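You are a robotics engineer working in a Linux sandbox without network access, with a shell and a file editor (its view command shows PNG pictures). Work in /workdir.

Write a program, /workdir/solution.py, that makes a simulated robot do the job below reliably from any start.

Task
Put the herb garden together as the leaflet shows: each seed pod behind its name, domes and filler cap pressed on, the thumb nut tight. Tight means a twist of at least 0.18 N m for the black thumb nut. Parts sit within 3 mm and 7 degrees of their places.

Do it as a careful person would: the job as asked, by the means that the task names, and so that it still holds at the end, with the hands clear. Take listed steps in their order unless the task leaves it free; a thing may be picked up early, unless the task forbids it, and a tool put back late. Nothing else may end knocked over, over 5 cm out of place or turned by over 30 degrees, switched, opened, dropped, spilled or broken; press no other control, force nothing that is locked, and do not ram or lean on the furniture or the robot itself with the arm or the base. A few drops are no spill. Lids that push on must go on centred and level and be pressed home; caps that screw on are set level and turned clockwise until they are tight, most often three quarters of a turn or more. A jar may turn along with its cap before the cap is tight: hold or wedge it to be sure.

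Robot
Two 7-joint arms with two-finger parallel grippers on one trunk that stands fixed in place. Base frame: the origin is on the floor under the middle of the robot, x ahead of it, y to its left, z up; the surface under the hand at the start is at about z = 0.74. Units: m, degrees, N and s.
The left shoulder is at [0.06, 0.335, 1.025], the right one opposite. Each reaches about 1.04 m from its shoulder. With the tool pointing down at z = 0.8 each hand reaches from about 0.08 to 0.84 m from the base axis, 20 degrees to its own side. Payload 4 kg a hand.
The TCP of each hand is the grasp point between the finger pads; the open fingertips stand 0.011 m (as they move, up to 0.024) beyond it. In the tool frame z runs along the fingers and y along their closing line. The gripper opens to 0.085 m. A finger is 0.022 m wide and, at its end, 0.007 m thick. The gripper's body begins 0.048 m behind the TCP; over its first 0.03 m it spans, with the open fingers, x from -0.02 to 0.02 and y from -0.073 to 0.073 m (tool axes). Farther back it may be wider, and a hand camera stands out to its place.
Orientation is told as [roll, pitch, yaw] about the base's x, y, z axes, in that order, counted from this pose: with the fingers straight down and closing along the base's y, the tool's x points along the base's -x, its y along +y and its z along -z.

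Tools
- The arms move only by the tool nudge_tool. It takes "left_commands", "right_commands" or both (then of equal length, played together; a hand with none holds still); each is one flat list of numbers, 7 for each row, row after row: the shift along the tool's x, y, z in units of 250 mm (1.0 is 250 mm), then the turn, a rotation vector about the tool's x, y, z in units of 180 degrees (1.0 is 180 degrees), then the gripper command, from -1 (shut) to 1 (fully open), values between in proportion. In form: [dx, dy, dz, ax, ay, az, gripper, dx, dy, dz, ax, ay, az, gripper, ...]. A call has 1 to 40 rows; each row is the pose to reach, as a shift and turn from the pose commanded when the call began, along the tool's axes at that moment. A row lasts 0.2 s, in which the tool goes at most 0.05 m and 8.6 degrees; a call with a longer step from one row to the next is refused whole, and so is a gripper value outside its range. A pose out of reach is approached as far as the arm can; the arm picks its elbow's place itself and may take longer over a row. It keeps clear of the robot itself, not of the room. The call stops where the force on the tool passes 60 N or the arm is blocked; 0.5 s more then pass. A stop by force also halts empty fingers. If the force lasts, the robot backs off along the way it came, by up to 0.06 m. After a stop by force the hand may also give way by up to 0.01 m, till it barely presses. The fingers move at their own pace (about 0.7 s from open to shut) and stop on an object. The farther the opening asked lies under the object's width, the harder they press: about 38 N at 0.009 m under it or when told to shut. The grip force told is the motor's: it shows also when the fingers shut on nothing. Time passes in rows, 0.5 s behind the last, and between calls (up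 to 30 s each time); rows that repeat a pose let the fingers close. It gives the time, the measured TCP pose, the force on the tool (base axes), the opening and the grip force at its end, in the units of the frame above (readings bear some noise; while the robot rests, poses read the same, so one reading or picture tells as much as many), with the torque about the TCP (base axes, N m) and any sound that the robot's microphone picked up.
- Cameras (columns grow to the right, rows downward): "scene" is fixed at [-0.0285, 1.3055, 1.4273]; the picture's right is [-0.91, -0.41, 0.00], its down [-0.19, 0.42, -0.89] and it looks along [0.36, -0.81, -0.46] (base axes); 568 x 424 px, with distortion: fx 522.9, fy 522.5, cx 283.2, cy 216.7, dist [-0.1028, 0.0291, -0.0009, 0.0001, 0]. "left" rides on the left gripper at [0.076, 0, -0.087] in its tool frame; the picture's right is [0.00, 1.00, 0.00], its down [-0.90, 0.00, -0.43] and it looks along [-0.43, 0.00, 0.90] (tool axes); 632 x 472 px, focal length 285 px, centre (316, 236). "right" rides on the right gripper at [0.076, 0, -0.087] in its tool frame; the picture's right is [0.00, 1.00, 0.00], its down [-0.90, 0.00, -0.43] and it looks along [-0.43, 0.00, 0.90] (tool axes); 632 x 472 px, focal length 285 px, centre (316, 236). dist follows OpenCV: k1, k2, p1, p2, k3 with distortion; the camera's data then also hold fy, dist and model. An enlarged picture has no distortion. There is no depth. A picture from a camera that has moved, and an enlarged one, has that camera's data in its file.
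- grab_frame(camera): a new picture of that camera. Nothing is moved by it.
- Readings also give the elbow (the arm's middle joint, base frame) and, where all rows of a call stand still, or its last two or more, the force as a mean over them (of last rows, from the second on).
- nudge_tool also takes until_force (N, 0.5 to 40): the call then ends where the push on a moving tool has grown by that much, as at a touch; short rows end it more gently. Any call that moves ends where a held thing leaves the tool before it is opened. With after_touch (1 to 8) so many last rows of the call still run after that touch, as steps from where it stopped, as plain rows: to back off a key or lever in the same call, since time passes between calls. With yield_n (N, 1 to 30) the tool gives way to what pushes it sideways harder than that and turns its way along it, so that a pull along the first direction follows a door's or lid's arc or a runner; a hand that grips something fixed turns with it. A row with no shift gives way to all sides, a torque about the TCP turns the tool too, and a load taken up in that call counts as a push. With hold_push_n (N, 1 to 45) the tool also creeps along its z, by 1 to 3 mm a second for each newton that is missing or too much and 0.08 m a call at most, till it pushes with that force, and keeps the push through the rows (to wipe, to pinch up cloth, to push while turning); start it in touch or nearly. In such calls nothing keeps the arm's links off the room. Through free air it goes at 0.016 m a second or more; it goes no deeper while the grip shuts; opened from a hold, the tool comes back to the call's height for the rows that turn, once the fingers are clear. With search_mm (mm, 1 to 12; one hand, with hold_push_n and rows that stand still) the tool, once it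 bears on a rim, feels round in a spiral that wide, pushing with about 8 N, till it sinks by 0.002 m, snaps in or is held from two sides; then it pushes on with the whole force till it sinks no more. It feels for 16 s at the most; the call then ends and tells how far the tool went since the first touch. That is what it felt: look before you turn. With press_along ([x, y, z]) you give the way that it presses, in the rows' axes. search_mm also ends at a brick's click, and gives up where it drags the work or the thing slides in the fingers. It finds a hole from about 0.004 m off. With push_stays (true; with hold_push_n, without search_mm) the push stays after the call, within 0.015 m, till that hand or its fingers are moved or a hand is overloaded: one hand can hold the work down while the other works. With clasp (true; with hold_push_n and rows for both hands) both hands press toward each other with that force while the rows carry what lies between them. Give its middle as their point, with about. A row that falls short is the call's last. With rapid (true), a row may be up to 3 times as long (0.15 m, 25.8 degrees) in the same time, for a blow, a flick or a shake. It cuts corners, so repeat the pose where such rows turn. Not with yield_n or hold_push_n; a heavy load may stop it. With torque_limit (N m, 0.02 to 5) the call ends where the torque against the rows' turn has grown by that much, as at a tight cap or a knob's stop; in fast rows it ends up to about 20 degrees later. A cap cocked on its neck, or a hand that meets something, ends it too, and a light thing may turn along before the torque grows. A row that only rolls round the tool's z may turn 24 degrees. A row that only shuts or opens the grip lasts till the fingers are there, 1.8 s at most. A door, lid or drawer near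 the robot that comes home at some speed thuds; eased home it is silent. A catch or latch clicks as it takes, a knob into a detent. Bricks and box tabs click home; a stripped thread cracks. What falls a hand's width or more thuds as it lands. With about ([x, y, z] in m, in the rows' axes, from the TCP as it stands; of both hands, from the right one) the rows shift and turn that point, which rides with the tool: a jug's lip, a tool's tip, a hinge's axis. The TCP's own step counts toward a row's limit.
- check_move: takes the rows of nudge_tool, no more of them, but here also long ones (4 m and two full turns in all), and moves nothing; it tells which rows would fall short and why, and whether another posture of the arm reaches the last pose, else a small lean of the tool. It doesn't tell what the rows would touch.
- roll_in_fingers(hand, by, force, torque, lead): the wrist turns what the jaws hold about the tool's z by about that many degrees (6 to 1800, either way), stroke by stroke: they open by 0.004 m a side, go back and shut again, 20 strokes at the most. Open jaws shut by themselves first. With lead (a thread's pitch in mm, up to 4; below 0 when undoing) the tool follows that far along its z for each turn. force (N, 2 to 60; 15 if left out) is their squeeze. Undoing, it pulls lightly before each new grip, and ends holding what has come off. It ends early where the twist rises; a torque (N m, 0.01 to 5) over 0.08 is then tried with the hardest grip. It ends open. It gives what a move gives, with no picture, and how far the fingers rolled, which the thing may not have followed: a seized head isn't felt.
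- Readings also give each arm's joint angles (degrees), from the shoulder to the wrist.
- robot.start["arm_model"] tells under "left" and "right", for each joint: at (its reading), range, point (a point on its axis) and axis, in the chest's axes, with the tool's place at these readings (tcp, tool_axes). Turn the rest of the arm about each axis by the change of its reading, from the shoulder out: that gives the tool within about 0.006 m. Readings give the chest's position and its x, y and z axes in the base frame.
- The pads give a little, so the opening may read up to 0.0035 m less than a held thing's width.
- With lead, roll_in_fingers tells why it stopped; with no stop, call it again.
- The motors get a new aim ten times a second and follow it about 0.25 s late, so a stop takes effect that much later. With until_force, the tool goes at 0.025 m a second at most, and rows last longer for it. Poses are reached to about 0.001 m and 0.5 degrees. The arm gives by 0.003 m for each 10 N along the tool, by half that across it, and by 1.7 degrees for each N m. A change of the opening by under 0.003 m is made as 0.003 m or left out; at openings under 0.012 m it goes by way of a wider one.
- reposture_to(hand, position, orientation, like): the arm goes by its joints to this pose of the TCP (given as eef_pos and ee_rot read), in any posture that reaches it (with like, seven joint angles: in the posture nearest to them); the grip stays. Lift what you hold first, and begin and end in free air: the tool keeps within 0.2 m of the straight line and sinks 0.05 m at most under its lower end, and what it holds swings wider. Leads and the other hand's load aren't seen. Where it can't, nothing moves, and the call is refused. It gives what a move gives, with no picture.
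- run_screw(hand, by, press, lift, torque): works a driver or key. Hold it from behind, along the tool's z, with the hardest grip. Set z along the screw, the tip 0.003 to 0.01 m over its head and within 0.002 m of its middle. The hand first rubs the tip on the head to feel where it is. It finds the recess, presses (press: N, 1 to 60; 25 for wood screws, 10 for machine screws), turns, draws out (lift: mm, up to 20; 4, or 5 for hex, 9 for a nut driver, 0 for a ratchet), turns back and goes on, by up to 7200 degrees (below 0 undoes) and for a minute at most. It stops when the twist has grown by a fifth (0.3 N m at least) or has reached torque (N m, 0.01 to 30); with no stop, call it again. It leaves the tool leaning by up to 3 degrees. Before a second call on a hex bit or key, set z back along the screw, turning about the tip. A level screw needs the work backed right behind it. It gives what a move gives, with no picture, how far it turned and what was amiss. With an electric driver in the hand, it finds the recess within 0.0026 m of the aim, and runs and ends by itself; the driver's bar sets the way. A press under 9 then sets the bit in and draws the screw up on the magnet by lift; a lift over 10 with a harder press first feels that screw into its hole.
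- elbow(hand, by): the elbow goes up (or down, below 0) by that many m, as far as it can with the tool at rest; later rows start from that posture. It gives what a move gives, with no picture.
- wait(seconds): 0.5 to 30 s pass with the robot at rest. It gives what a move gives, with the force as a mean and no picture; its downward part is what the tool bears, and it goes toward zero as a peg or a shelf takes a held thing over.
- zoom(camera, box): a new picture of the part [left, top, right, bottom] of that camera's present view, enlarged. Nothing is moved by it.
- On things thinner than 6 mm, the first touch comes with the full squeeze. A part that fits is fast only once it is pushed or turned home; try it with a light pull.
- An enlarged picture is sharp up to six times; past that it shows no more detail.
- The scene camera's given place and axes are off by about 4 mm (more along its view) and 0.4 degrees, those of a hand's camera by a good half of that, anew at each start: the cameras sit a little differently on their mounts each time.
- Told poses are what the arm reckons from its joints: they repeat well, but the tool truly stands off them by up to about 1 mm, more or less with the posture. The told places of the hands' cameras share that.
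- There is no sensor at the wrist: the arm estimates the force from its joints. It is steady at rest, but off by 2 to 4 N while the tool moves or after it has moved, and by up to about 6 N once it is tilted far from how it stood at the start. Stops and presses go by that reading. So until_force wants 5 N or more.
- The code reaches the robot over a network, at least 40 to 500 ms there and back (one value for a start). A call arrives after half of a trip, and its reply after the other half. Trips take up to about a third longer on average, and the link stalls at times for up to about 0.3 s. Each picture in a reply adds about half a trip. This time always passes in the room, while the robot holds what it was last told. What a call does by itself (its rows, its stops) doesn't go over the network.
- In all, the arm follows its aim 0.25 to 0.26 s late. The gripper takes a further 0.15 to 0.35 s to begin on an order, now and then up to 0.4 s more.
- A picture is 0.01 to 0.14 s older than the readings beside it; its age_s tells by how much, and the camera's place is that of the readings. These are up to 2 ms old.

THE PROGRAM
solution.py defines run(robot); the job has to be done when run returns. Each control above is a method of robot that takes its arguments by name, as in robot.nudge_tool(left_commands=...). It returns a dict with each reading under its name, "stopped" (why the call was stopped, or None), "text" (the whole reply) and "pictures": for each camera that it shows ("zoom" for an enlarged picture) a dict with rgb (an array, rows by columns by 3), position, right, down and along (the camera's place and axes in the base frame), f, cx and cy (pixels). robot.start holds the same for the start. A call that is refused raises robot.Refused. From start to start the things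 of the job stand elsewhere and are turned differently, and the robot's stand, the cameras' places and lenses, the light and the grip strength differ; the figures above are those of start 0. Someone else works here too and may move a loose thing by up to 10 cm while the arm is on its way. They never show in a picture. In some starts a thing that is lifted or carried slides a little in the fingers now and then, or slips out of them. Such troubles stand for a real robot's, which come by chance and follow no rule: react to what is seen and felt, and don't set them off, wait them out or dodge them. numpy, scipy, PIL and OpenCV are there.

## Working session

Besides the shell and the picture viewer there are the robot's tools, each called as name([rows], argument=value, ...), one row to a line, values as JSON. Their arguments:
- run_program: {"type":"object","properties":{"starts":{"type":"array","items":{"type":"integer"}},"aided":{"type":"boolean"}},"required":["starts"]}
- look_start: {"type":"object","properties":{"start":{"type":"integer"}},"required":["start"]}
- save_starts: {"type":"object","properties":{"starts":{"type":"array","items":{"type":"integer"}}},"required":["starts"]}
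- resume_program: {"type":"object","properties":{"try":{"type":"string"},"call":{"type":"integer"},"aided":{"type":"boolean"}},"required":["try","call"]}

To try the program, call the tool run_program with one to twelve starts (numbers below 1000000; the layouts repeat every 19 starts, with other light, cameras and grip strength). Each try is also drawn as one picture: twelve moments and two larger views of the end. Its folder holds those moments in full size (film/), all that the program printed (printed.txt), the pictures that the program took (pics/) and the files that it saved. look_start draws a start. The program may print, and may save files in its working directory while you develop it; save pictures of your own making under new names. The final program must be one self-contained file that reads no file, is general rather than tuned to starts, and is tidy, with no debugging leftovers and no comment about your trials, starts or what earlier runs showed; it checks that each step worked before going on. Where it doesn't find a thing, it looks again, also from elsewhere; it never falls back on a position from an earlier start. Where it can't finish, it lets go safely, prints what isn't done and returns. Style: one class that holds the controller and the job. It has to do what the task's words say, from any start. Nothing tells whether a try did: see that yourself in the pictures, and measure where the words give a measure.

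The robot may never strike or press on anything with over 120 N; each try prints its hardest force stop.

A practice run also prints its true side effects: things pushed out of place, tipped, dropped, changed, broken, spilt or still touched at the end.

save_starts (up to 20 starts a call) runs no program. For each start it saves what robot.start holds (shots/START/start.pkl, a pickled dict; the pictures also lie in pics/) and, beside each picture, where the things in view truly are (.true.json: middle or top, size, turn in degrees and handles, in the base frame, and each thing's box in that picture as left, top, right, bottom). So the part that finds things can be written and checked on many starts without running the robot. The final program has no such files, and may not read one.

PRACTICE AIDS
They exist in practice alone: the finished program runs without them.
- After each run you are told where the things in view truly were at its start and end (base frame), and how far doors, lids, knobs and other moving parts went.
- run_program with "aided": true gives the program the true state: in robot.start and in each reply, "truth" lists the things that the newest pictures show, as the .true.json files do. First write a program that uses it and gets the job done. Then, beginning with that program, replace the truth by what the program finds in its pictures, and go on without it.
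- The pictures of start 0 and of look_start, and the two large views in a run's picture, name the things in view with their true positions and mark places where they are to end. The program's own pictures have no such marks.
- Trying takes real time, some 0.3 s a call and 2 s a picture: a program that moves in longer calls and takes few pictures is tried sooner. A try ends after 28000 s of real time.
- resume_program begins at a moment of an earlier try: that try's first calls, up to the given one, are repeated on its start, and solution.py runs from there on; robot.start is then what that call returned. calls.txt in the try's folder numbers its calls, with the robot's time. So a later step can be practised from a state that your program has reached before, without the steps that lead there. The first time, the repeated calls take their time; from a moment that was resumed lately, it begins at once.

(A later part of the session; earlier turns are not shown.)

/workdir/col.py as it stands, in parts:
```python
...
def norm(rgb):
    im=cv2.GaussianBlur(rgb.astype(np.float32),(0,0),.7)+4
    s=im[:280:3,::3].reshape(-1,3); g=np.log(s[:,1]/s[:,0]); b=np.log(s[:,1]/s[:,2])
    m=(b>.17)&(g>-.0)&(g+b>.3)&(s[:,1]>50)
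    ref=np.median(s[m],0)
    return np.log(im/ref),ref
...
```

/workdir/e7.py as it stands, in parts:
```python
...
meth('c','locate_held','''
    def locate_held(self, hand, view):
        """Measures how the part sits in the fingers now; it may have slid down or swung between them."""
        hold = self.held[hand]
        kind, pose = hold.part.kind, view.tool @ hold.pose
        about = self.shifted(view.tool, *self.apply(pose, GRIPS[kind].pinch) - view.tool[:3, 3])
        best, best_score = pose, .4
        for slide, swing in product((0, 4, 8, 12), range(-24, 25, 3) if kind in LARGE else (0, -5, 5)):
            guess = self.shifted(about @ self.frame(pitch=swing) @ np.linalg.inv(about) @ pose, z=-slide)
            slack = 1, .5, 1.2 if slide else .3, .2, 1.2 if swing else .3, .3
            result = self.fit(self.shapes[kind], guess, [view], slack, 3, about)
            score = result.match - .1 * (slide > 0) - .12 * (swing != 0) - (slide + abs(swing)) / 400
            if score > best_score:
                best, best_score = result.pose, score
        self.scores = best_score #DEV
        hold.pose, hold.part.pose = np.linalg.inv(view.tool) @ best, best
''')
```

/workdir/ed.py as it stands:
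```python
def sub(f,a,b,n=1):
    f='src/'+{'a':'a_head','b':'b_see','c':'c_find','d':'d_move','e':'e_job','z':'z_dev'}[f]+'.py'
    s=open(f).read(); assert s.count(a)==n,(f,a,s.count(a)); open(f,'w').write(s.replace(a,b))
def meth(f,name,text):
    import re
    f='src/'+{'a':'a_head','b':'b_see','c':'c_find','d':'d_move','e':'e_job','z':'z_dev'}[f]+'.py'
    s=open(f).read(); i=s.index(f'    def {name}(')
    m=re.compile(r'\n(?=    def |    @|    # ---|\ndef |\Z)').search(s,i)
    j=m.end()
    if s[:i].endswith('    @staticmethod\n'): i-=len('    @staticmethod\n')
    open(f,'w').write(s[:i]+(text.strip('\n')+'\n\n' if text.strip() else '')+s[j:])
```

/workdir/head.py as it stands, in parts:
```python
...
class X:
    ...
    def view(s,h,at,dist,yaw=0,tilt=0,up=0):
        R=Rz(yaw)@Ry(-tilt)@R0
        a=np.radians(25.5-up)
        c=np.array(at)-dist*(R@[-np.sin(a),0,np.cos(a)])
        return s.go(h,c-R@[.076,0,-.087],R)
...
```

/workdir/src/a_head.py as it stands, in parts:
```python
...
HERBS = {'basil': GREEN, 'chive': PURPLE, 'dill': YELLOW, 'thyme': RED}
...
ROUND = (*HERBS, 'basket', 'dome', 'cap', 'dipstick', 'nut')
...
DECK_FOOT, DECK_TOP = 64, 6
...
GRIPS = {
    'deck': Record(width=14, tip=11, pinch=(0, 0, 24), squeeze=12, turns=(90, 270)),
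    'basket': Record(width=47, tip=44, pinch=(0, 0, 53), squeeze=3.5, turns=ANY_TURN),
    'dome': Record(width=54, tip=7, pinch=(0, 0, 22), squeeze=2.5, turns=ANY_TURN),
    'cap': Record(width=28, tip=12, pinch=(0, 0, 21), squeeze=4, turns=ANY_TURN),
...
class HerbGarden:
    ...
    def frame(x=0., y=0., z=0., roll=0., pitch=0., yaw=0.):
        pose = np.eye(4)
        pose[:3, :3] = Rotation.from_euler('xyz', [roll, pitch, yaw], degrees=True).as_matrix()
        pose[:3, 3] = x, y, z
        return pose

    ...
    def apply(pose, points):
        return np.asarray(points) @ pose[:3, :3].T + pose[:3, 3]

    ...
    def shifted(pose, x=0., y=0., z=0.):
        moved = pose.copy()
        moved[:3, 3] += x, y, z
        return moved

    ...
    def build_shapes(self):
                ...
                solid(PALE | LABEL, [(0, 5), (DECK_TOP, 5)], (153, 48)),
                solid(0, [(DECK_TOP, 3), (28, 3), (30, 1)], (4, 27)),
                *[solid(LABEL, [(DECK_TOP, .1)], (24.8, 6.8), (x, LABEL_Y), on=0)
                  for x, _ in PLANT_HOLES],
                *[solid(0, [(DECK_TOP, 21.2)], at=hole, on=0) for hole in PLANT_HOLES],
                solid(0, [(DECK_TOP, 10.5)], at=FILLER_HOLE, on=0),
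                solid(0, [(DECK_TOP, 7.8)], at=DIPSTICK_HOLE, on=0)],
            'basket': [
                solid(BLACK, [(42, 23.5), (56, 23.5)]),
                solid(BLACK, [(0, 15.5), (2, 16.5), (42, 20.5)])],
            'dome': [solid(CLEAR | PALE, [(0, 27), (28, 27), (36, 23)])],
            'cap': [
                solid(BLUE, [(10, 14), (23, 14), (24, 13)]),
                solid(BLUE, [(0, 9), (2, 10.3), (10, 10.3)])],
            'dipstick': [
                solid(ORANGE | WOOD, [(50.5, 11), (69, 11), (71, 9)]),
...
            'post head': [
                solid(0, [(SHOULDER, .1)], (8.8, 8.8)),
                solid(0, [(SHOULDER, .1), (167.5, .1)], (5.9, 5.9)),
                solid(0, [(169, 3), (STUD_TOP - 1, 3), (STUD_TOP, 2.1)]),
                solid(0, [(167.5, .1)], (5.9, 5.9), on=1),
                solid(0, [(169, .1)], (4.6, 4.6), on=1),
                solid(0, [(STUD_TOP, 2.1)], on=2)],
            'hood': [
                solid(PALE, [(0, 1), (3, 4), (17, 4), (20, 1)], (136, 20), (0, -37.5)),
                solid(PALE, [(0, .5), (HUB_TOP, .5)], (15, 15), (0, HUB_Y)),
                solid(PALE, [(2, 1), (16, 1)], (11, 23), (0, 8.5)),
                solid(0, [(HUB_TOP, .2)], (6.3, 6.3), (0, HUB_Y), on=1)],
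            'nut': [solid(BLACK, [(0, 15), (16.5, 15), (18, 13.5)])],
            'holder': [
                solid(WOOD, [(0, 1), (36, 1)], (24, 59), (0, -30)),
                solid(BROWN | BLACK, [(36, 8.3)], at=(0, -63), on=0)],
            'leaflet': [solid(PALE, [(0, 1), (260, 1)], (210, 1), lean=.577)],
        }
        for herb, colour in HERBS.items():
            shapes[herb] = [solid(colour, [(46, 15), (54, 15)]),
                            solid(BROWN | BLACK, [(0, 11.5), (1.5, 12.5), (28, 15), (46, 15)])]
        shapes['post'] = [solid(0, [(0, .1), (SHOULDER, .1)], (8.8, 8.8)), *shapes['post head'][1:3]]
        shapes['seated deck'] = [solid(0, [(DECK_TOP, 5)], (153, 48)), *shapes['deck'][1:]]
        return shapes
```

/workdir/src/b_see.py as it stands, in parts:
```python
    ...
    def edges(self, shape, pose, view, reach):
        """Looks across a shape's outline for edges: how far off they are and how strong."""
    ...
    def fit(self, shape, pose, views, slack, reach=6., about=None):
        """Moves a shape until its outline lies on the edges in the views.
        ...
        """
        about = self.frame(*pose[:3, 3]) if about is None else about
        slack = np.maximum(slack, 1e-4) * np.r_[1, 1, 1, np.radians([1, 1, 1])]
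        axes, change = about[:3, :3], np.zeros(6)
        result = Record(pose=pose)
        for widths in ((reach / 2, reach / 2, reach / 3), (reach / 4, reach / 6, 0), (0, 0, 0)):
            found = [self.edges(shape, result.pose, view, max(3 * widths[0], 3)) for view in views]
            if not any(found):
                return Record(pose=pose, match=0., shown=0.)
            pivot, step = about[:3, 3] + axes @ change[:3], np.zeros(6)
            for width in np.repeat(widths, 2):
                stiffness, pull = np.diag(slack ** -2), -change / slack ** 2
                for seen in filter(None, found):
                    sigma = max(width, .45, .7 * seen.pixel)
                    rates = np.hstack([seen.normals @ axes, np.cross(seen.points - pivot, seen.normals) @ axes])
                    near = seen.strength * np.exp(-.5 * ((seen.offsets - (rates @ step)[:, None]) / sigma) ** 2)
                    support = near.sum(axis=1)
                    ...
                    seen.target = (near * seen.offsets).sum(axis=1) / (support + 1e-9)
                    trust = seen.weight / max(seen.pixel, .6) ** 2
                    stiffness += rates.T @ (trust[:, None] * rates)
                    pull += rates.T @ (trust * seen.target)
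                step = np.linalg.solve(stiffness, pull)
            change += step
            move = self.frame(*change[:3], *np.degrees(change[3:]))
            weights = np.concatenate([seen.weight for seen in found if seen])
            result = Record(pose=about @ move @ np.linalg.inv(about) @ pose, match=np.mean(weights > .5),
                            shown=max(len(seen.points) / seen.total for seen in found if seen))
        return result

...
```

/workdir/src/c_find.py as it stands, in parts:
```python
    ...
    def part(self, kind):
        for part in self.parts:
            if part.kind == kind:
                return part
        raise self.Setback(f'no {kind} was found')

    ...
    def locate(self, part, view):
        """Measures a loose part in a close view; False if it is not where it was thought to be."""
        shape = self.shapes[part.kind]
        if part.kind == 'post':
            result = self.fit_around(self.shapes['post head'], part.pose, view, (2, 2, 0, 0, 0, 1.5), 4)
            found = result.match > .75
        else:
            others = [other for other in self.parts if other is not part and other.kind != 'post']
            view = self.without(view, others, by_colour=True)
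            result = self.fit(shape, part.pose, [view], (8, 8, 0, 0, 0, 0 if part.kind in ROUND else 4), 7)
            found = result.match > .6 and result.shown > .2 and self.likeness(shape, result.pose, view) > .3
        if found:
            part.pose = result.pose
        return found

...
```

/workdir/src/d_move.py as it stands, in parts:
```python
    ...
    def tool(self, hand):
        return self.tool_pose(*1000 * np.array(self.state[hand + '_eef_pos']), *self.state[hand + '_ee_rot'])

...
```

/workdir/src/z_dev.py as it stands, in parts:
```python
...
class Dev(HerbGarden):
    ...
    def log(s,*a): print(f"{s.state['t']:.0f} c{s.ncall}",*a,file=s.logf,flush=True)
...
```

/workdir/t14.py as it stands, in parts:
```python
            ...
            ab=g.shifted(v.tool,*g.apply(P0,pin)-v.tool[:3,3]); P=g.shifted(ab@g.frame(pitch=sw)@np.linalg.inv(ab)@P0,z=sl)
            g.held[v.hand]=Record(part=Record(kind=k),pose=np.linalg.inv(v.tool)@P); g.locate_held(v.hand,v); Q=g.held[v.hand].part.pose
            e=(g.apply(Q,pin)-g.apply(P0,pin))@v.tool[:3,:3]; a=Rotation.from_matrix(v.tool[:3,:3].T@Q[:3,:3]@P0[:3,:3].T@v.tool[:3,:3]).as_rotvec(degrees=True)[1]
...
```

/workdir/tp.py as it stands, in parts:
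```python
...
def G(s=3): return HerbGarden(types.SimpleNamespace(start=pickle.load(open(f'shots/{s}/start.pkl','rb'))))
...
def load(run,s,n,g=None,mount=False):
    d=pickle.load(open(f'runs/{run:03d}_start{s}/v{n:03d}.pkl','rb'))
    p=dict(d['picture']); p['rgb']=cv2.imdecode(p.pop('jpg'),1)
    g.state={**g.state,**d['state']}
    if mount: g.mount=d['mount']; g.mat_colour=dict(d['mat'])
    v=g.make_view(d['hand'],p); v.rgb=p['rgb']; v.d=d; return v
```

```bash
cd /workdir && cat > e8.py <<'E'
from ed import *
sub('a',"[(42, 23.5), (56, 23.5)]","[(41.5, 23.5), (55, 23.5), (56, 22.5)]")
sub('a',"[(0, 15.5), (2, 16.5), (42, 20.5)]","[(0, 15), (2, 16), (41.5, 21.6)]")
sub('a',"[(0, 27), (28, 27), (36, 23)]","[(0, 27.2), (27, 27.2), (36, 21.2)]")
sub('a',"[(10, 14), (23, 14), (24, 13)]","[(10.4, 13.7), (22.8, 13.7), (24, 12.5)]")
sub('a',"(2, 10.3), (10, 10.3)]","(2, 10.3), (10.4, 10.3)]")
sub('a',"(69, 11), (71, 9)]","(68.5, 11), (71, 8.5)]")
sub('a',"[(0, 15), (16.5, 15), (18, 13.5)]","[(0, 14), (1.3, 15.2), (15.2, 15.2), (18, 12.5)]")
sub('a',"[(46, 15), (54, 15)]","[(46, 15), (52, 15), (54, 13.2)]")
meth('c','locate_held','''
    def locate_held(self, hand, view):
        """Measures how the part sits in the fingers now; it may have slid down or swung between them."""
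        hold = self.held[hand]
        kind, pose = hold.part.kind, view.tool @ hold.pose
        about = self.shifted(view.tool, *self.apply(pose, GRIPS[kind].pinch) - view.tool[:3, 3])
        best, best_score = pose, .35
        for swing, slide in product(range(-24, 25, 3), (0, 4, 8, 12)):
            guess = self.shifted(about @ self.frame(pitch=swing) @ np.linalg.inv(about) @ pose, z=-slide)
            slack = .7, .5, 1.5 if slide else .3, .2, 1.2 if swing else .3, .3
            handicap = .1 * (slide > 0) + .25 * (swing != 0) + (slide + abs(swing)) / 400
            if best_score < 1 - handicap:
                result = self.fit(self.shapes[kind], guess, [view], slack, 3, about)
                score = result.match - handicap - np.linalg.norm(result.pose[:2, 3] - guess[:2, 3]) ** 2 / 60
                if score > best_score:
                    best, best_score = result.pose, score
        self.scores = best_score #DEV
        hold.pose, hold.part.pose = np.linalg.inv(view.tool) @ best, best
''')
sub('c',"product(range(-24, 25, 3), (0, 4, 8, 12))","product(sorted(range(-24, 25, 3), key=abs), (0, 4, 8, 12))")
E
python e8.py; (timeout 500 python t14.py "[(0,0),(6,0),(3,10)]" 21 23 25 26 27 & timeout 500 python t14.py "[(0,0),(6,0),(3,10)]" 30 32 34 36 37; wait)
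```

```text
deck 30:0,0,0/96|0,1,0/85|0,0,0/69 32:-1,-1,0/96|-1,-1,0/96|-1,-1,0/68 34:1,0,0/94|1,0,0/84|1,0,0/67 36:0,0,0/97|0,0,0/98|0,0,0/69 37:-1,0,0/96|-1,0,0/97|-1,0,0/70
basket 30:-1,0,0/89|0,-1,0/79|1,-2,0/58 32:-1,0,0/97|0,-1,0/87|1,-2,-1/67 34:-1,0,0/94|0,0,0/84|1,-2,-1/67 36:0,0,0/98|0,0,0/87|2,-2,-1/71 37:2,4,0/81|2,4,0/79|2,4,1/57
pod 30:-1,0,0/91|-1,0,0/81|1,-3,-2/61 32:0,0,0/99|0,0,0/88|2,-3,-1/72 34:0,0,0/98|0,0,0/87|0,1,0/58 36:-1,0,0/96|0,-1,0/88|1,-3,-1/71 37:-1,0,0/88|0,-1,0/80|1,-3,-1/65
dome 30:0,0,0/89|-1,1,0/78|0,-3,10/83 34:0,0,0/85|0,1,0/82|-2,0,10/82 36:-1,1,0/71|-2,2,0/59|-3,1,10/63 37:-1,0,0/97|-1,1,0/86|-3,1,10/69
cap 30:-1,0,0/94|-1,0,0/84|0,-3,10/83 34:-2,0,0/91|-1,-1,0/84|-1,-3,10/87 36:0,0,0/100|0,0,0/88|0,-3,10/90 37:1,0,0/99|1,0,0/88|1,-3,10/99
dipstick 30:0,0,0/87|0,0,0/77|1,-3,10/58 34:-1,0,0/81|0,-6,0/74|1,-3,-6/63 36:0,0,0/100|0,0,0/89|2,-3,-1/64 37:0,0,0/100|0,0,0/89|2,-3,-1/72
post 30:0,0,0/99|0,-6,0/97|1,-3,0/63 34:1,0,0/96|2,-6,0/89|2,-3,0/67
hood 30:1,0,-1/91|1,-1,0/81|-2,-3,10/65 34:0,0,-1/94|0,-1,0/81|1,-2,0/64
nut 30:0,0,0/99|0,0,0/88|1,-3,10/97 34:0,0,0/78|-1,1,0/73|1,-3,10/77
deck 21:1,0,0/91|1,0,0/80|1,0,0/67 23:0,0,0/96|0,0,0/85|0,0,0/70 25:-1,0,0/95|-1,0,0/96|-1,0,0/70 26:0,0,0/98|1,0,0/99|1,0,0/72 27:0,0,0/94|0,0,0/82|0,-1,0/66
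basket 21:-1,-1,0/97|0,-2,0/87|1,-2,0/72 23:1,0,0/94|1,1,0/83|1,-3,10/60 25:-1,0,0/86|0,-1,0/77|1,-2,0/58 25:-1,5,0/79|0,5,0/80|0,5,-1/51 26:0,0,0/93|1,0,0/83|2,-2,0/62 27:0,0,0/83|1,0,0/73|2,-2,0/51
pod 21:-1,0,0/75|0,-1,0/63|1,-3,-1/45 23:0,0,0/89|0,0,0/78|2,-3,-1/68 26:0,0,0/90|0,0,0/79|1,-3,-1/63 27:0,0,0/97|0,0,0/86|2,-2,-1/68
dome 21:-2,0,0/83|-2,0,0/71|-3,0,10/61 23:0,0,0/83|-1,0,0/74|-3,1,10/75 26:0,0,0/89|0,1,0/85|-2,1,10/66 27:0,0,0/82|0,1,0/75|-2,1,10/81
cap 21:0,0,0/100|0,-1,0/89|0,-3,10/100 23:0,0,0/99|0,-1,0/88|-1,-3,10/87 26:0,0,0/100|1,-1,0/89|0,-3,10/100 27:-1,0,0/92|-1,0,0/81|-1,-3,10/82
dipstick 23:0,0,0/83|0,0,0/74|1,-2,10/51 26:0,0,0/100|0,0,0/89|2,-3,-1/69 27:-1,0,0/76|0,-1,0/69|0,-3,10/63
post 23:0,0,0/97|1,-6,0/93|1,-3,0/66 26:1,0,0/99|1,-6,0/91|1,-3,0/69 27:0,0,0/97|1,-6,0/95|0,-3,0/65
hood 23:1,0,0/74|0,2,0/68|0,8,10/56 26:1,0,-1/80|1,0,0/72|-2,-3,10/58
nut 23:0,0,0/100|0,0,0/89|1,-3,10/98 26:-1,0,0/99|0,-1,0/89|0,-3,10/99
```

```bash
cd /workdir && cat > moved.py <<'E'
import pickle,glob,sys,numpy as np
run=int(sys.argv[1])
for s in sys.argv[2:]:
    known=[]; out=[]; handled=set()
    for f in sorted(glob.glob(f'runs/{run:03d}_start{s}/v*.pkl')):
        d=pickle.load(open(f,'rb'))
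        if d['hold']: handled.add(d['hold'][0])
        if 'deck' in handled: handled.add('trough')
        for t in d['state'].get('truth',[]):
            c=np.array(t['centre'])*1000; n=t['name']
            same=[k for m,k in known if m==n]
            if all(np.linalg.norm(c-k)>3 for k in same):
                if len(same)>=(4 if 'dome' in n or 'basket' in n else 1) and not any(h in n for h in handled): out.append(f"{f[-7:-4]} {n} {c} {min(np.linalg.norm(c-k) for k in same):.0f}")
                known.append((n,c))
    print(s,*out[:4],sep='; ')
E
python moved.py 15 20 21 23 25 26 27 30 32 34 35 36 37; grep -c "" runs/015_start27/calls.txt; grep -h "thud" runs/015_*/log.txt | cut -c1-200 | head -5; ls runs/015_start27/film
```

```text
20
21
23
25
26
27
30
32
34
35
36
37
390
00_0s.png
01_27s.png
02_72s.png
03_118s.png
04_151s.png
05_190s.png
06_254s.png
07_315s.png
08_394s.png
09_508s.png
10_671s.png
11_817s.png
```

```bash
cd /workdir && cat > t17.py <<'E'
import re,sys
run=int(sys.argv[1])
for s in sys.argv[2:]:
    L=open(f'runs/{run:03d}_start{s}/log.txt').read().split('\n'); out=[]; n=0; strokes=0
    for l in L:
        if ' locate (' in l: n+=1; last=l
        if ' pick  (' in l:
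            if n!=2: out.append(l.split()[1]+last.split()[3][1:-1]+str(n))
            n=0
        if 'RAISED' in l: n=0
    i=[k for k,l in enumerate(L) if "'hold_push_n': 5}" in l]
    tz=''
    if i:
        cur=[]
        for l in L[i[0]:]:
            m=re.search(r'\. [lr] 2  .*Tz (\S+) g \S+ (\S+)',l)
            if m and float(m[2])>25: cur.append(m[1].replace('0.','.'))
            if 'is_tight' in l: tz+=' '.join(cur)+' | '; cur=[]
    print(s,out,tz)
E
python t17.py 15 20 21 23 25 26 27 30 32 34 35 36 37
```

```text
20 [] 
21 [] -.1 -.01 | -.03 .0 | .07 .35 .38 | 
23 [] -.2 -.21 | -.24 -.05 | .23 .32 .39 .33 .34 | 
25 [] 
26 [] -.09 -.06 | .08 .1 | .26 .29 .39 .44 | 
27 [] .18 .03 | .35 .2 | .54 .46 | 
30 [] .12 .09 | .41 .35 | 
32 [] .09 .15 | .16 .25 | .39 .48 | 
34 [] 
35 [] .14 .2 | .18 .13 | .44 .46 | 
36 [] .06 -.01 | .13 -.02 | .32 .4 .45 | 
37 [] 
```

```bash
cd /workdir && cat > t18.py <<'E'
import re,sys
run=int(sys.argv[1])
for s in sys.argv[2:]:
    L=open(f'runs/{run:03d}_start{s}/log.txt').read().split('\n')
    i=[k for k,l in enumerate(L) if "'hold_push_n': 5}" in l]
    if not i: continue
    R=[(int(m[1]),float(m[2]),float(m[3]),float(m[4]),float(m[5])) for l in L[i[0]:] if (m:=re.search(r'\. [lr] (\d+) .*?\[\S+, \S+, (\S+)\] .*Tz (\S+) g (\S+) (\S+)',l))]
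    out=[]
    for a,b in zip(R,R[1:]):
        if a[4]>5 and b[4]<1: out.append(f"{'H' if a[4]>25 else ''}{(a[2]-b[2])*100:.0f}")
    print(s,*out,'z',R[0][1],R[2][1],R[-4][1],'grip',max(r[4] for r in R))
E
python t18.py 15 21 23 26 27 30 32 35 36
```

```text
21 0 36 12 -10 13 6 H16 H17 H50 z 975.1 971.5 965.9 grip 36.2
23 2 1 3 2 -3 9 H3 H15 H55 z 973.0 969.6 963.9 grip 44.5
26 3 6 0 1 -3 5 H-1 H22 H58 z 972.8 970.1 964.0 grip 40.2
27 -1 -11 1 12 0 10 H13 H9 H46 z 972.9 969.8 964.0 grip 35.8
30 3 9 -5 0 6 -4 H2 H17 z 973.3 968.8 963.9 grip 38.8
32 0 -2 3 -5 -4 -3 H3 H17 H46 z 974.0 969.0 964.1 grip 41.3
35 3 17 -3 2 7 7 H9 H6 H40 z 973.5 970.0 964.5 grip 33.6
36 3 -2 0 3 2 5 H8 H5 H58 z 973.4 969.4 964.3 grip 37.9
```

```bash
cd /workdir && cat > e9.py <<'E'
from ed import *
meth('b','fit_around','''
    def fit_around(self, shape, pose, view, slack, spread, step=2):
        """The best of the fits begun on a grid round a pose, for shapes with many close edges."""
        results = [self.fit(shape, self.shifted(pose, x, y), [view], slack, 1.25 * step)
                   for x, y in product(np.arange(-spread, spread + 1, step), repeat=2)]
        return max(results, key=lambda result: result.match - np.linalg.norm(result.pose - pose) / (25 * spread))
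''')
sub('b',"return Record(pose=pose, match=0., shown=0.)","return Record(pose=pose, match=0., shown=0., count=0)")
sub('b',"match=np.mean(weights > .5),\n","match=np.mean(weights > .5), count=np.sum(weights > .5),\n")
sub('a',"""        return shapes""","""        for kind in ROUND:
            shapes['seated ' + kind] = shapes[kind][:1]
        shapes.update({'seated post': shapes['post head'], 'seated hood': shapes['hood']})
        return shapes""")
E
python e9.py; cat > t19.py <<'E'
from tp import *
import sys,glob,collections
R=collections.defaultdict(list); N=collections.defaultdict(list)
for s in map(int,sys.argv[1:]):
    g=G(s%19); L=[l.split() for l in open(f'runs/015_start{s}/log.txt')]; cnt=collections.Counter()
    for i,l in enumerate(L):
        if l[2:3]==['inspect'] and l[3]!='RAISED':
            k=l[3][2:-2]; kk='pod' if k in HERBS else k; n=int(L[i-1][3]); cnt[kk]+=1
            if cnt[kk]>2: continue
            v=load(15,s,n,g,True); P=min([p for q,p,pl in v.d['parts'] if q==k and pl],key=lambda p:np.linalg.norm(p[:2,3]-v.tool[:2,3])); sh=g.shapes['seated '+k]
            if k=='deck':
                t=time.time(); r=g.fit_around(sh,P,v,(6,6,0,0,0,3),21,7); q=g.fit(g.shapes['trough'],r.pose@g.frame(z=-DECK_FOOT),[v],(4,4,0,0,0,1),6)
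                T=[t for t in v.d['state']['truth'] if 'deck' in t['name']][0]
                R[k].append(f"{r.match*100:.0f}/{np.linalg.norm(r.pose[:2,3]-np.array(T['centre'][:2])*1000):.1f}/t{q.match*100:.0f}/{np.linalg.norm((q.pose-r.pose)[:2,3]):.1f}"); continue
            r=g.fit(sh,P,[v],(1,1,3,0,0,3*(k in('hood','post'))),5); d=(r.pose-P)[:3,3]
            R[kk].append(f'{r.match*100:.0f}/{np.hypot(*d[:2]):.0f}/{d[2]:.0f}')
            w=load(15,s,n-1,g,True); r=g.fit(sh,P,[w],(1,1,3,0,0,0),5); N[kk].append(f'{r.match*100:.0f}')
for k,r in R.items(): print(k,*r,'NEG',*N[k])
E
(timeout 500 python t19.py 21 23 26 27 20 25 & timeout 500 python t19.py 30 32 34 35 36; wait)
```

```text
deck 97/0.9/t100/1.5 98/0.8/t99/1.4 92/1.5/t100/1.3 89/1.0/t100/1.1 98/0.8/t97/1.3 NEG
basket 96/1/0 88/0/0 97/0/-1 88/1/0 96/0/0 100/1/0 91/1/-0 100/1/0 99/1/-0 90/0/-0 NEG 45 35 85 51 74 84 84 55 55 80
pod 100/1/0 98/1/-0 100/1/-0 93/1/-0 100/2/1 95/0/0 93/1/-2 100/1/-1 100/1/-0 98/1/0 NEG 67 69 74 52 69 60 54 69 67 83
dome 95/1/1 96/2/0 100/1/1 93/1/1 97/1/0 94/1/0 NEG 49 55 46 52 47 29
cap 100/0/-1 100/2/-1 100/0/-1 100/1/-1 NEG 11 11 11 11
dipstick 98/0/-1 100/1/1 100/1/0 100/1/-0 98/1/-0 NEG 0 0 10 7 22
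post 100/1/1 95/1/3 92/5/-4 95/0/0 95/0/-0 NEG 64 42 59 53 66
hood 78/3/-7 70/3/-3 74/3/-3 64/3/-6 77/4/-3 NEG 41 39 45 40 48
nut 98/2/-5 100/0/-7 100/0/-7 100/2/-5 NEG 34 47 32 66
deck 93/0.2/t100/1.5 92/1.0/t100/1.2 99/1.1/t97/1.3 92/1.6/t100/1.4 99/0.1/t100/1.1 98/0.1/t97/1.2 NEG
basket 100/1/1 93/1/1 99/1/-0 87/1/1 99/1/0 100/1/0 99/1/0 94/1/0 NEG 86 76 83 49 94 88 93 48
pod 100/0/1 100/2/0 100/1/-0 100/1/-0 100/1/-1 98/1/-0 100/1/1 100/1/0 NEG 57 55 73 69 71 52 79 62
dome 100/1/2 100/1/1 98/1/1 96/1/2 74/2/4 98/1/0 99/1/1 96/2/1 NEG 29 37 52 52 37 51 51 38
dipstick 100/1/-1 100/0/1 98/2/-1 100/0/-1 NEG 0 12 14 5
post 98/0/0 97/1/2 98/0/2 92/0/-0 NEG 80 50 31 52
hood 77/3/-2 75/3/-2 61/3/-5 69/3/-3 12/2/0 NEG 50 43 41 40 40
nut 94/0/-5 100/1/-5 96/1/-6 98/1/-5 NEG 53 42 39 29
cap 91/0/-1 98/1/-3 100/1/-1 NEG 11 25 11
```

```bash
cd /workdir && wc -l src/*.py && cat src/a_head.py && cat mk.sh ed.py lg.sh
```

```text
  194 src/a_head.py
  240 src/b_see.py
  186 src/c_find.py
  218 src/d_move.py
  347 src/e_job.py
   18 src/x_data.py
    5 src/x_run.py
   51 src/z_dev.py
 1259 total
"""Puts the herb garden together with two arms, guided by the hand cameras.

Lengths are in millimetres and angles in degrees. A pose is a 4 x 4 matrix in the base frame.
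A part's own frame stands on the middle of its foot; the frames of trough, deck and hood have
x along their length and y toward the post.
"""
from itertools import product
from types import SimpleNamespace as Record

import cv2
import numpy as np
from scipy.optimize import least_squares, linear_sum_assignment
from scipy.spatial import KDTree
from scipy.spatial.transform import Rotation

HANDS = ('left', 'right')
TABLE = 740.0
WORKSPACE = ((180, 1020), (-760, 760))

# Pixel classes. A pixel is SEEN and of any number of colours, or COVERED by a known thing, or neither.
MAT, PALE, BLACK, BROWN, WOOD, CLEAR, BLUE, PURPLE, RED, ORANGE, YELLOW, GREEN, SEEN, COVERED = (
    1 << bit for bit in range(14))
HERBS = {'basil': GREEN, 'chive': PURPLE, 'dill': YELLOW, 'thyme': RED}
LABEL = GREEN | PURPLE | YELLOW | RED

# What is on the table, in the order in which it is looked for. The post stands in the holder.
LARGE = ('deck', 'trough', 'leaflet', 'hood', 'holder')
ROUND = (*HERBS, 'basket', 'dome', 'cap', 'dipstick', 'nut')
KIT = {kind: 4 if kind in ('basket', 'dome') else 1 for kind in LARGE + ROUND}

# The kit. Deck places are in the deck's frame, the others in the trough's.
DECK_FOOT, DECK_TOP = 64, 6
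PLANT_HOLES = [(x, -7.9) for x in (-116, -50.4, 50.4, 116)]
LABEL_Y = -43.9
FILLER_HOLE, DIPSTICK_HOLE = (83, 34.1), (-83, 36)
SOCKET_Y, RIM = 78.5, 72
POST_FOOT, SHOULDER, STUD_TOP = 30, 150, 181
HUB_Y, HUB_TOP = 46, 20
HOLDER_FLOOR = 6

# How each kind is held: its width, the height of the fingertips on it, the point between the
# pads, how far the jaws are driven under its width, and the turns of the jaws that suit it.
ANY_TURN = range(0, 360, 15)
GRIPS = {
    'deck': Record(width=14, tip=11, pinch=(0, 0, 24), squeeze=12, turns=(90, 270)),
    'basket': Record(width=47, tip=44, pinch=(0, 0, 53), squeeze=3.5, turns=ANY_TURN),
    'dome': Record(width=54, tip=7, pinch=(0, 0, 22), squeeze=2.5, turns=ANY_TURN),
    'cap': Record(width=28, tip=12, pinch=(0, 0, 21), squeeze=4, turns=ANY_TURN),
    'dipstick': Record(width=22, tip=53.5, pinch=(0, 0, 66), squeeze=4, turns=ANY_TURN),
    'post': Record(width=18, tip=120, pinch=(0, 0, 137), squeeze=12, turns=(0, 90, 180, 270)),
    'hood': Record(width=24, tip=2.5, pinch=(0, 4, 13), squeeze=12, turns=(270, 90)),
    'nut': Record(width=30, tip=4, pinch=(0, 0, 13), squeeze=4, turns=ANY_TURN),
    **{herb: Record(width=30, tip=42, pinch=(0, 0, 51), squeeze=3.5, turns=ANY_TURN) for herb in HERBS},
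}

# The robot.
DOWN = np.diag([-1., 1, -1, 1])
SHOULDERS = {'left': np.array([60., 335, 1025]), 'right': np.array([60., -335, 1025])}
UPPER_ARM, FOREARM, WRIST_TO_TCP = 420.8, 314.3, 309.5
NEAREST, FARTHEST = 275, 724
CAMERA = np.array([[0, -.9025, -.4307, 76], [1, 0, 0, 0], [0, -.4307, .9025, -87], [0, 0, 0, 1]])
WIDEST, RELEASE, PRESS_GAP = 85, 8, 12
TIGHT = .33
LEANS = (0, 8, -8, 16, -16, 25, -25, 35, -35)
SURVEY_SPOTS = ((400, 130, 0), (590, 130, 20), (590, 450, 20), (420, 500, 0))
OTHER_SPOTS = ((330, 300, -10), (500, -30, 10), (660, 290, 35), (520, 620, 15))


class HerbGarden:
    """The controller (seeing, planning, moving) and the job."""

    class Setback(Exception):
        """A step did not work out; it may be tried again."""

    def __init__(self, robot):
        self.robot = robot
        self.scores = [] #DEV
        self.state = robot.start
        self.shapes = self.build_shapes()
        self.parts, self.seated = [], []
        self.working, self.snaps = 'left', 0
        self.mount = {hand: np.eye(4) for hand in HANDS}
        self.mat, self.mat_colour = None, {}
        self.opening = {hand: WIDEST for hand in HANDS}
        self.held = {hand: None for hand in HANDS}

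    # ---------------------------------------------------------------- geometry

    @staticmethod
    def frame(x=0., y=0., z=0., roll=0., pitch=0., yaw=0.):
        pose = np.eye(4)
        pose[:3, :3] = Rotation.from_euler('xyz', [roll, pitch, yaw], degrees=True).as_matrix()
        pose[:3, 3] = x, y, z
        return pose

    @staticmethod
    def apply(pose, points):
        return np.asarray(points) @ pose[:3, :3].T + pose[:3, 3]

    @staticmethod
    def shifted(pose, x=0., y=0., z=0.):
        moved = pose.copy()
        moved[:3, 3] += x, y, z
        return moved

    @staticmethod
    def heading(vector):
        return np.degrees(np.arctan2(vector[1], vector[0]))

    @staticmethod
    def resample(loop, spacing):
        """Evenly spaced points on a closed polygon, and the edge that each lies on."""
        closed = np.vstack([loop, loop[:1]])
        way = np.r_[0, np.cumsum(np.linalg.norm(np.diff(closed, axis=0), axis=1))]
        count = max(8, int(way[-1] / spacing))
        at = (np.arange(count) + .5) * way[-1] / count
        points = np.column_stack([np.interp(at, way, column) for column in closed.T])
        return points, np.searchsorted(way, at) - 1

    def solid(self, colours, levels, core=(0, 0), at=(0, 0), on=None, lean=0.):
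        """A convex body: a rectangle (half sizes: core) grown by a radius at each (z, radius).

        With `on` it is a flat mark on that body of its shape. `lean` shears it along y.
        """
        angles = np.radians(np.arange(4.5, 360, 9))
        circle = np.column_stack([np.cos(angles), np.sin(angles)])

        def ring(z, radius, inset=0.):
            half = np.maximum(np.array(core) - max(inset - radius, 0), 0)
            flat = np.sign(circle) * half + circle * max(radius - inset, .01) + at
            return np.column_stack([flat + (0, lean * z), np.full(len(flat), z)])

        heights, radii = np.array(levels, float).T
        skin = [self.resample(ring(z, np.interp(z, heights, radii)), 4)[0]
                for z in np.unique(np.r_[heights, np.arange(heights[0], heights[-1], 14)])]
        skin += [self.resample(ring(heights[-1], radii[-1], inset), 10)[0]
                 for inset in np.arange(8, min(core) + radii[-1], 8)]
        return Record(colours=colours, on=on, skin=np.vstack(skin),
                      corners=np.vstack([ring(z, radius) for z, radius in levels]))

    def build_shapes(self):
        """What each kind of thing looks like: its bodies, then the marks on them."""
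        solid = self.solid
        shapes = {
            'trough': [
                solid(PALE, [(0, 5), (3, 8), (RIM - 2, 8), (RIM, 6.5)], (157, 52)),
                solid(PALE, [(0, .5), (RIM, .5)], (18, 18), (0, SOCKET_Y)),
                solid(0, [(RIM, .3)], (9.2, 9.2), (0, SOCKET_Y), on=1)],
            'deck': [
                solid(PALE | LABEL, [(0, 5), (DECK_TOP, 5)], (153, 48)),
                solid(0, [(DECK_TOP, 3), (28, 3), (30, 1)], (4, 27)),
                *[solid(LABEL, [(DECK_TOP, .1)], (24.8, 6.8), (x, LABEL_Y), on=0)
                  for x, _ in PLANT_HOLES],
                *[solid(0, [(DECK_TOP, 21.2)], at=hole, on=0) for hole in PLANT_HOLES],
                solid(0, [(DECK_TOP, 10.5)], at=FILLER_HOLE, on=0),
                solid(0, [(DECK_TOP, 7.8)], at=DIPSTICK_HOLE, on=0)],
            'basket': [
                solid(BLACK, [(41.5, 23.5), (55, 23.5), (56, 22.5)]),
                solid(BLACK, [(0, 15), (2, 16), (41.5, 21.6)])],
            'dome': [solid(CLEAR | PALE, [(0, 27.2), (27, 27.2), (36, 21.2)])],
            'cap': [
                solid(BLUE, [(10.4, 13.7), (22.8, 13.7), (24, 12.5)]),
                solid(BLUE, [(0, 9), (2, 10.3), (10.4, 10.3)])],
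            'dipstick': [
                solid(ORANGE | WOOD, [(50.5, 11), (68.5, 11), (71, 8.5)]),
                solid(PALE | BLACK, [(0, 6), (2, 7.2), (50.5, 7.2)])],
            'post head': [
                solid(0, [(SHOULDER, .1)], (8.8, 8.8)),
                solid(0, [(SHOULDER, .1), (167.5, .1)], (5.9, 5.9)),
                solid(0, [(169, 3), (STUD_TOP - 1, 3), (STUD_TOP, 2.1)]),
                solid(0, [(167.5, .1)], (5.9, 5.9), on=1),
                solid(0, [(169, .1)], (4.6, 4.6), on=1),
                solid(0, [(STUD_TOP, 2.1)], on=2)],
            'hood': [
                solid(PALE, [(0, 1), (3, 4), (17, 4), (20, 1)], (136, 20), (0, -37.5)),
                solid(PALE, [(0, .5), (HUB_TOP, .5)], (15, 15), (0, HUB_Y)),
                solid(PALE, [(2, 1), (16, 1)], (11, 23), (0, 8.5)),
                solid(0, [(HUB_TOP, .2)], (6.3, 6.3), (0, HUB_Y), on=1)],
            'nut': [solid(BLACK, [(0, 14), (1.3, 15.2), (15.2, 15.2), (18, 12.5)])],
            'holder': [
                solid(WOOD, [(0, 1), (36, 1)], (24, 59), (0, -30)),
                solid(BROWN | BLACK, [(36, 8.3)], at=(0, -63), on=0)],
            'leaflet': [solid(PALE, [(0, 1), (260, 1)], (210, 1), lean=.577)],
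        }
        for herb, colour in HERBS.items():
            shapes[herb] = [solid(colour, [(46, 15), (52, 15), (54, 13.2)]),
                            solid(BROWN | BLACK, [(0, 11.5), (1.5, 12.5), (28, 15), (46, 15)])]
        shapes['post'] = [solid(0, [(0, .1), (SHOULDER, .1)], (8.8, 8.8)), *shapes['post head'][1:3]]
        shapes['seated deck'] = [solid(0, [(DECK_TOP, 5)], (153, 48)), *shapes['deck'][1:]]
        for kind in ROUND:
            shapes['seated ' + kind] = shapes[kind][:1]
        shapes.update({'seated post': shapes['post head'], 'seated hood': shapes['hood']})
        return shapes

cd /workdir/src; cat a_head.py b_see.py c_find.py d_move.py e_job.py "$@" > ../solution.py
def sub(f,a,b,n=1):
    f='src/'+{'a':'a_head','b':'b_see','c':'c_find','d':'d_move','e':'e_job','z':'z_dev'}[f]+'.py'
    s=open(f).read(); assert s.count(a)==n,(f,a,s.count(a)); open(f,'w').write(s.replace(a,b))
def meth(f,name,text):
    import re
    f='src/'+{'a':'a_head','b':'b_see','c':'c_find','d':'d_move','e':'e_job','z':'z_dev'}[f]+'.py'
    s=open(f).read(); i=s.index(f'    def {name}(')
    m=re.compile(r'\n(?=    def |    @|    # ---|\ndef |\Z)').search(s,i)
    j=m.end()
    if s[:i].endswith('    @staticmethod\n'): i-=len('    @staticmethod\n')
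    open(f,'w').write(s[:i]+(text.strip('\n')+'\n\n' if text.strip() else '')+s[j:])
# lg.sh run start from to
awk -v a=$3 -v b=$4 '{c=substr($2,2)+0} c>=a&&c<=b' runs/$(printf %03d $1)_start$2/log.txt | sed 's/F \[\([^,]*\), \([^,]*\), \([^]]*\)\]/F \1 \2 \3/; s/stopped in row \([0-9]*\) ([a-z]* hand): /@\1 /; s/the force on the tool changed.*/TOUCH/; s/, / /g; s/ q7 [-0-9.]*//; s/ Tz [-0-9.]*//; s/until_force/uf/; s/ ([0-9]*s)$//' | tr -d "'[]{}" | grep -v 'c[0-9]* \(aim\|pick\|insert\) *$' | cut -d' ' -f2- | cut -c1-${5:-150}
```

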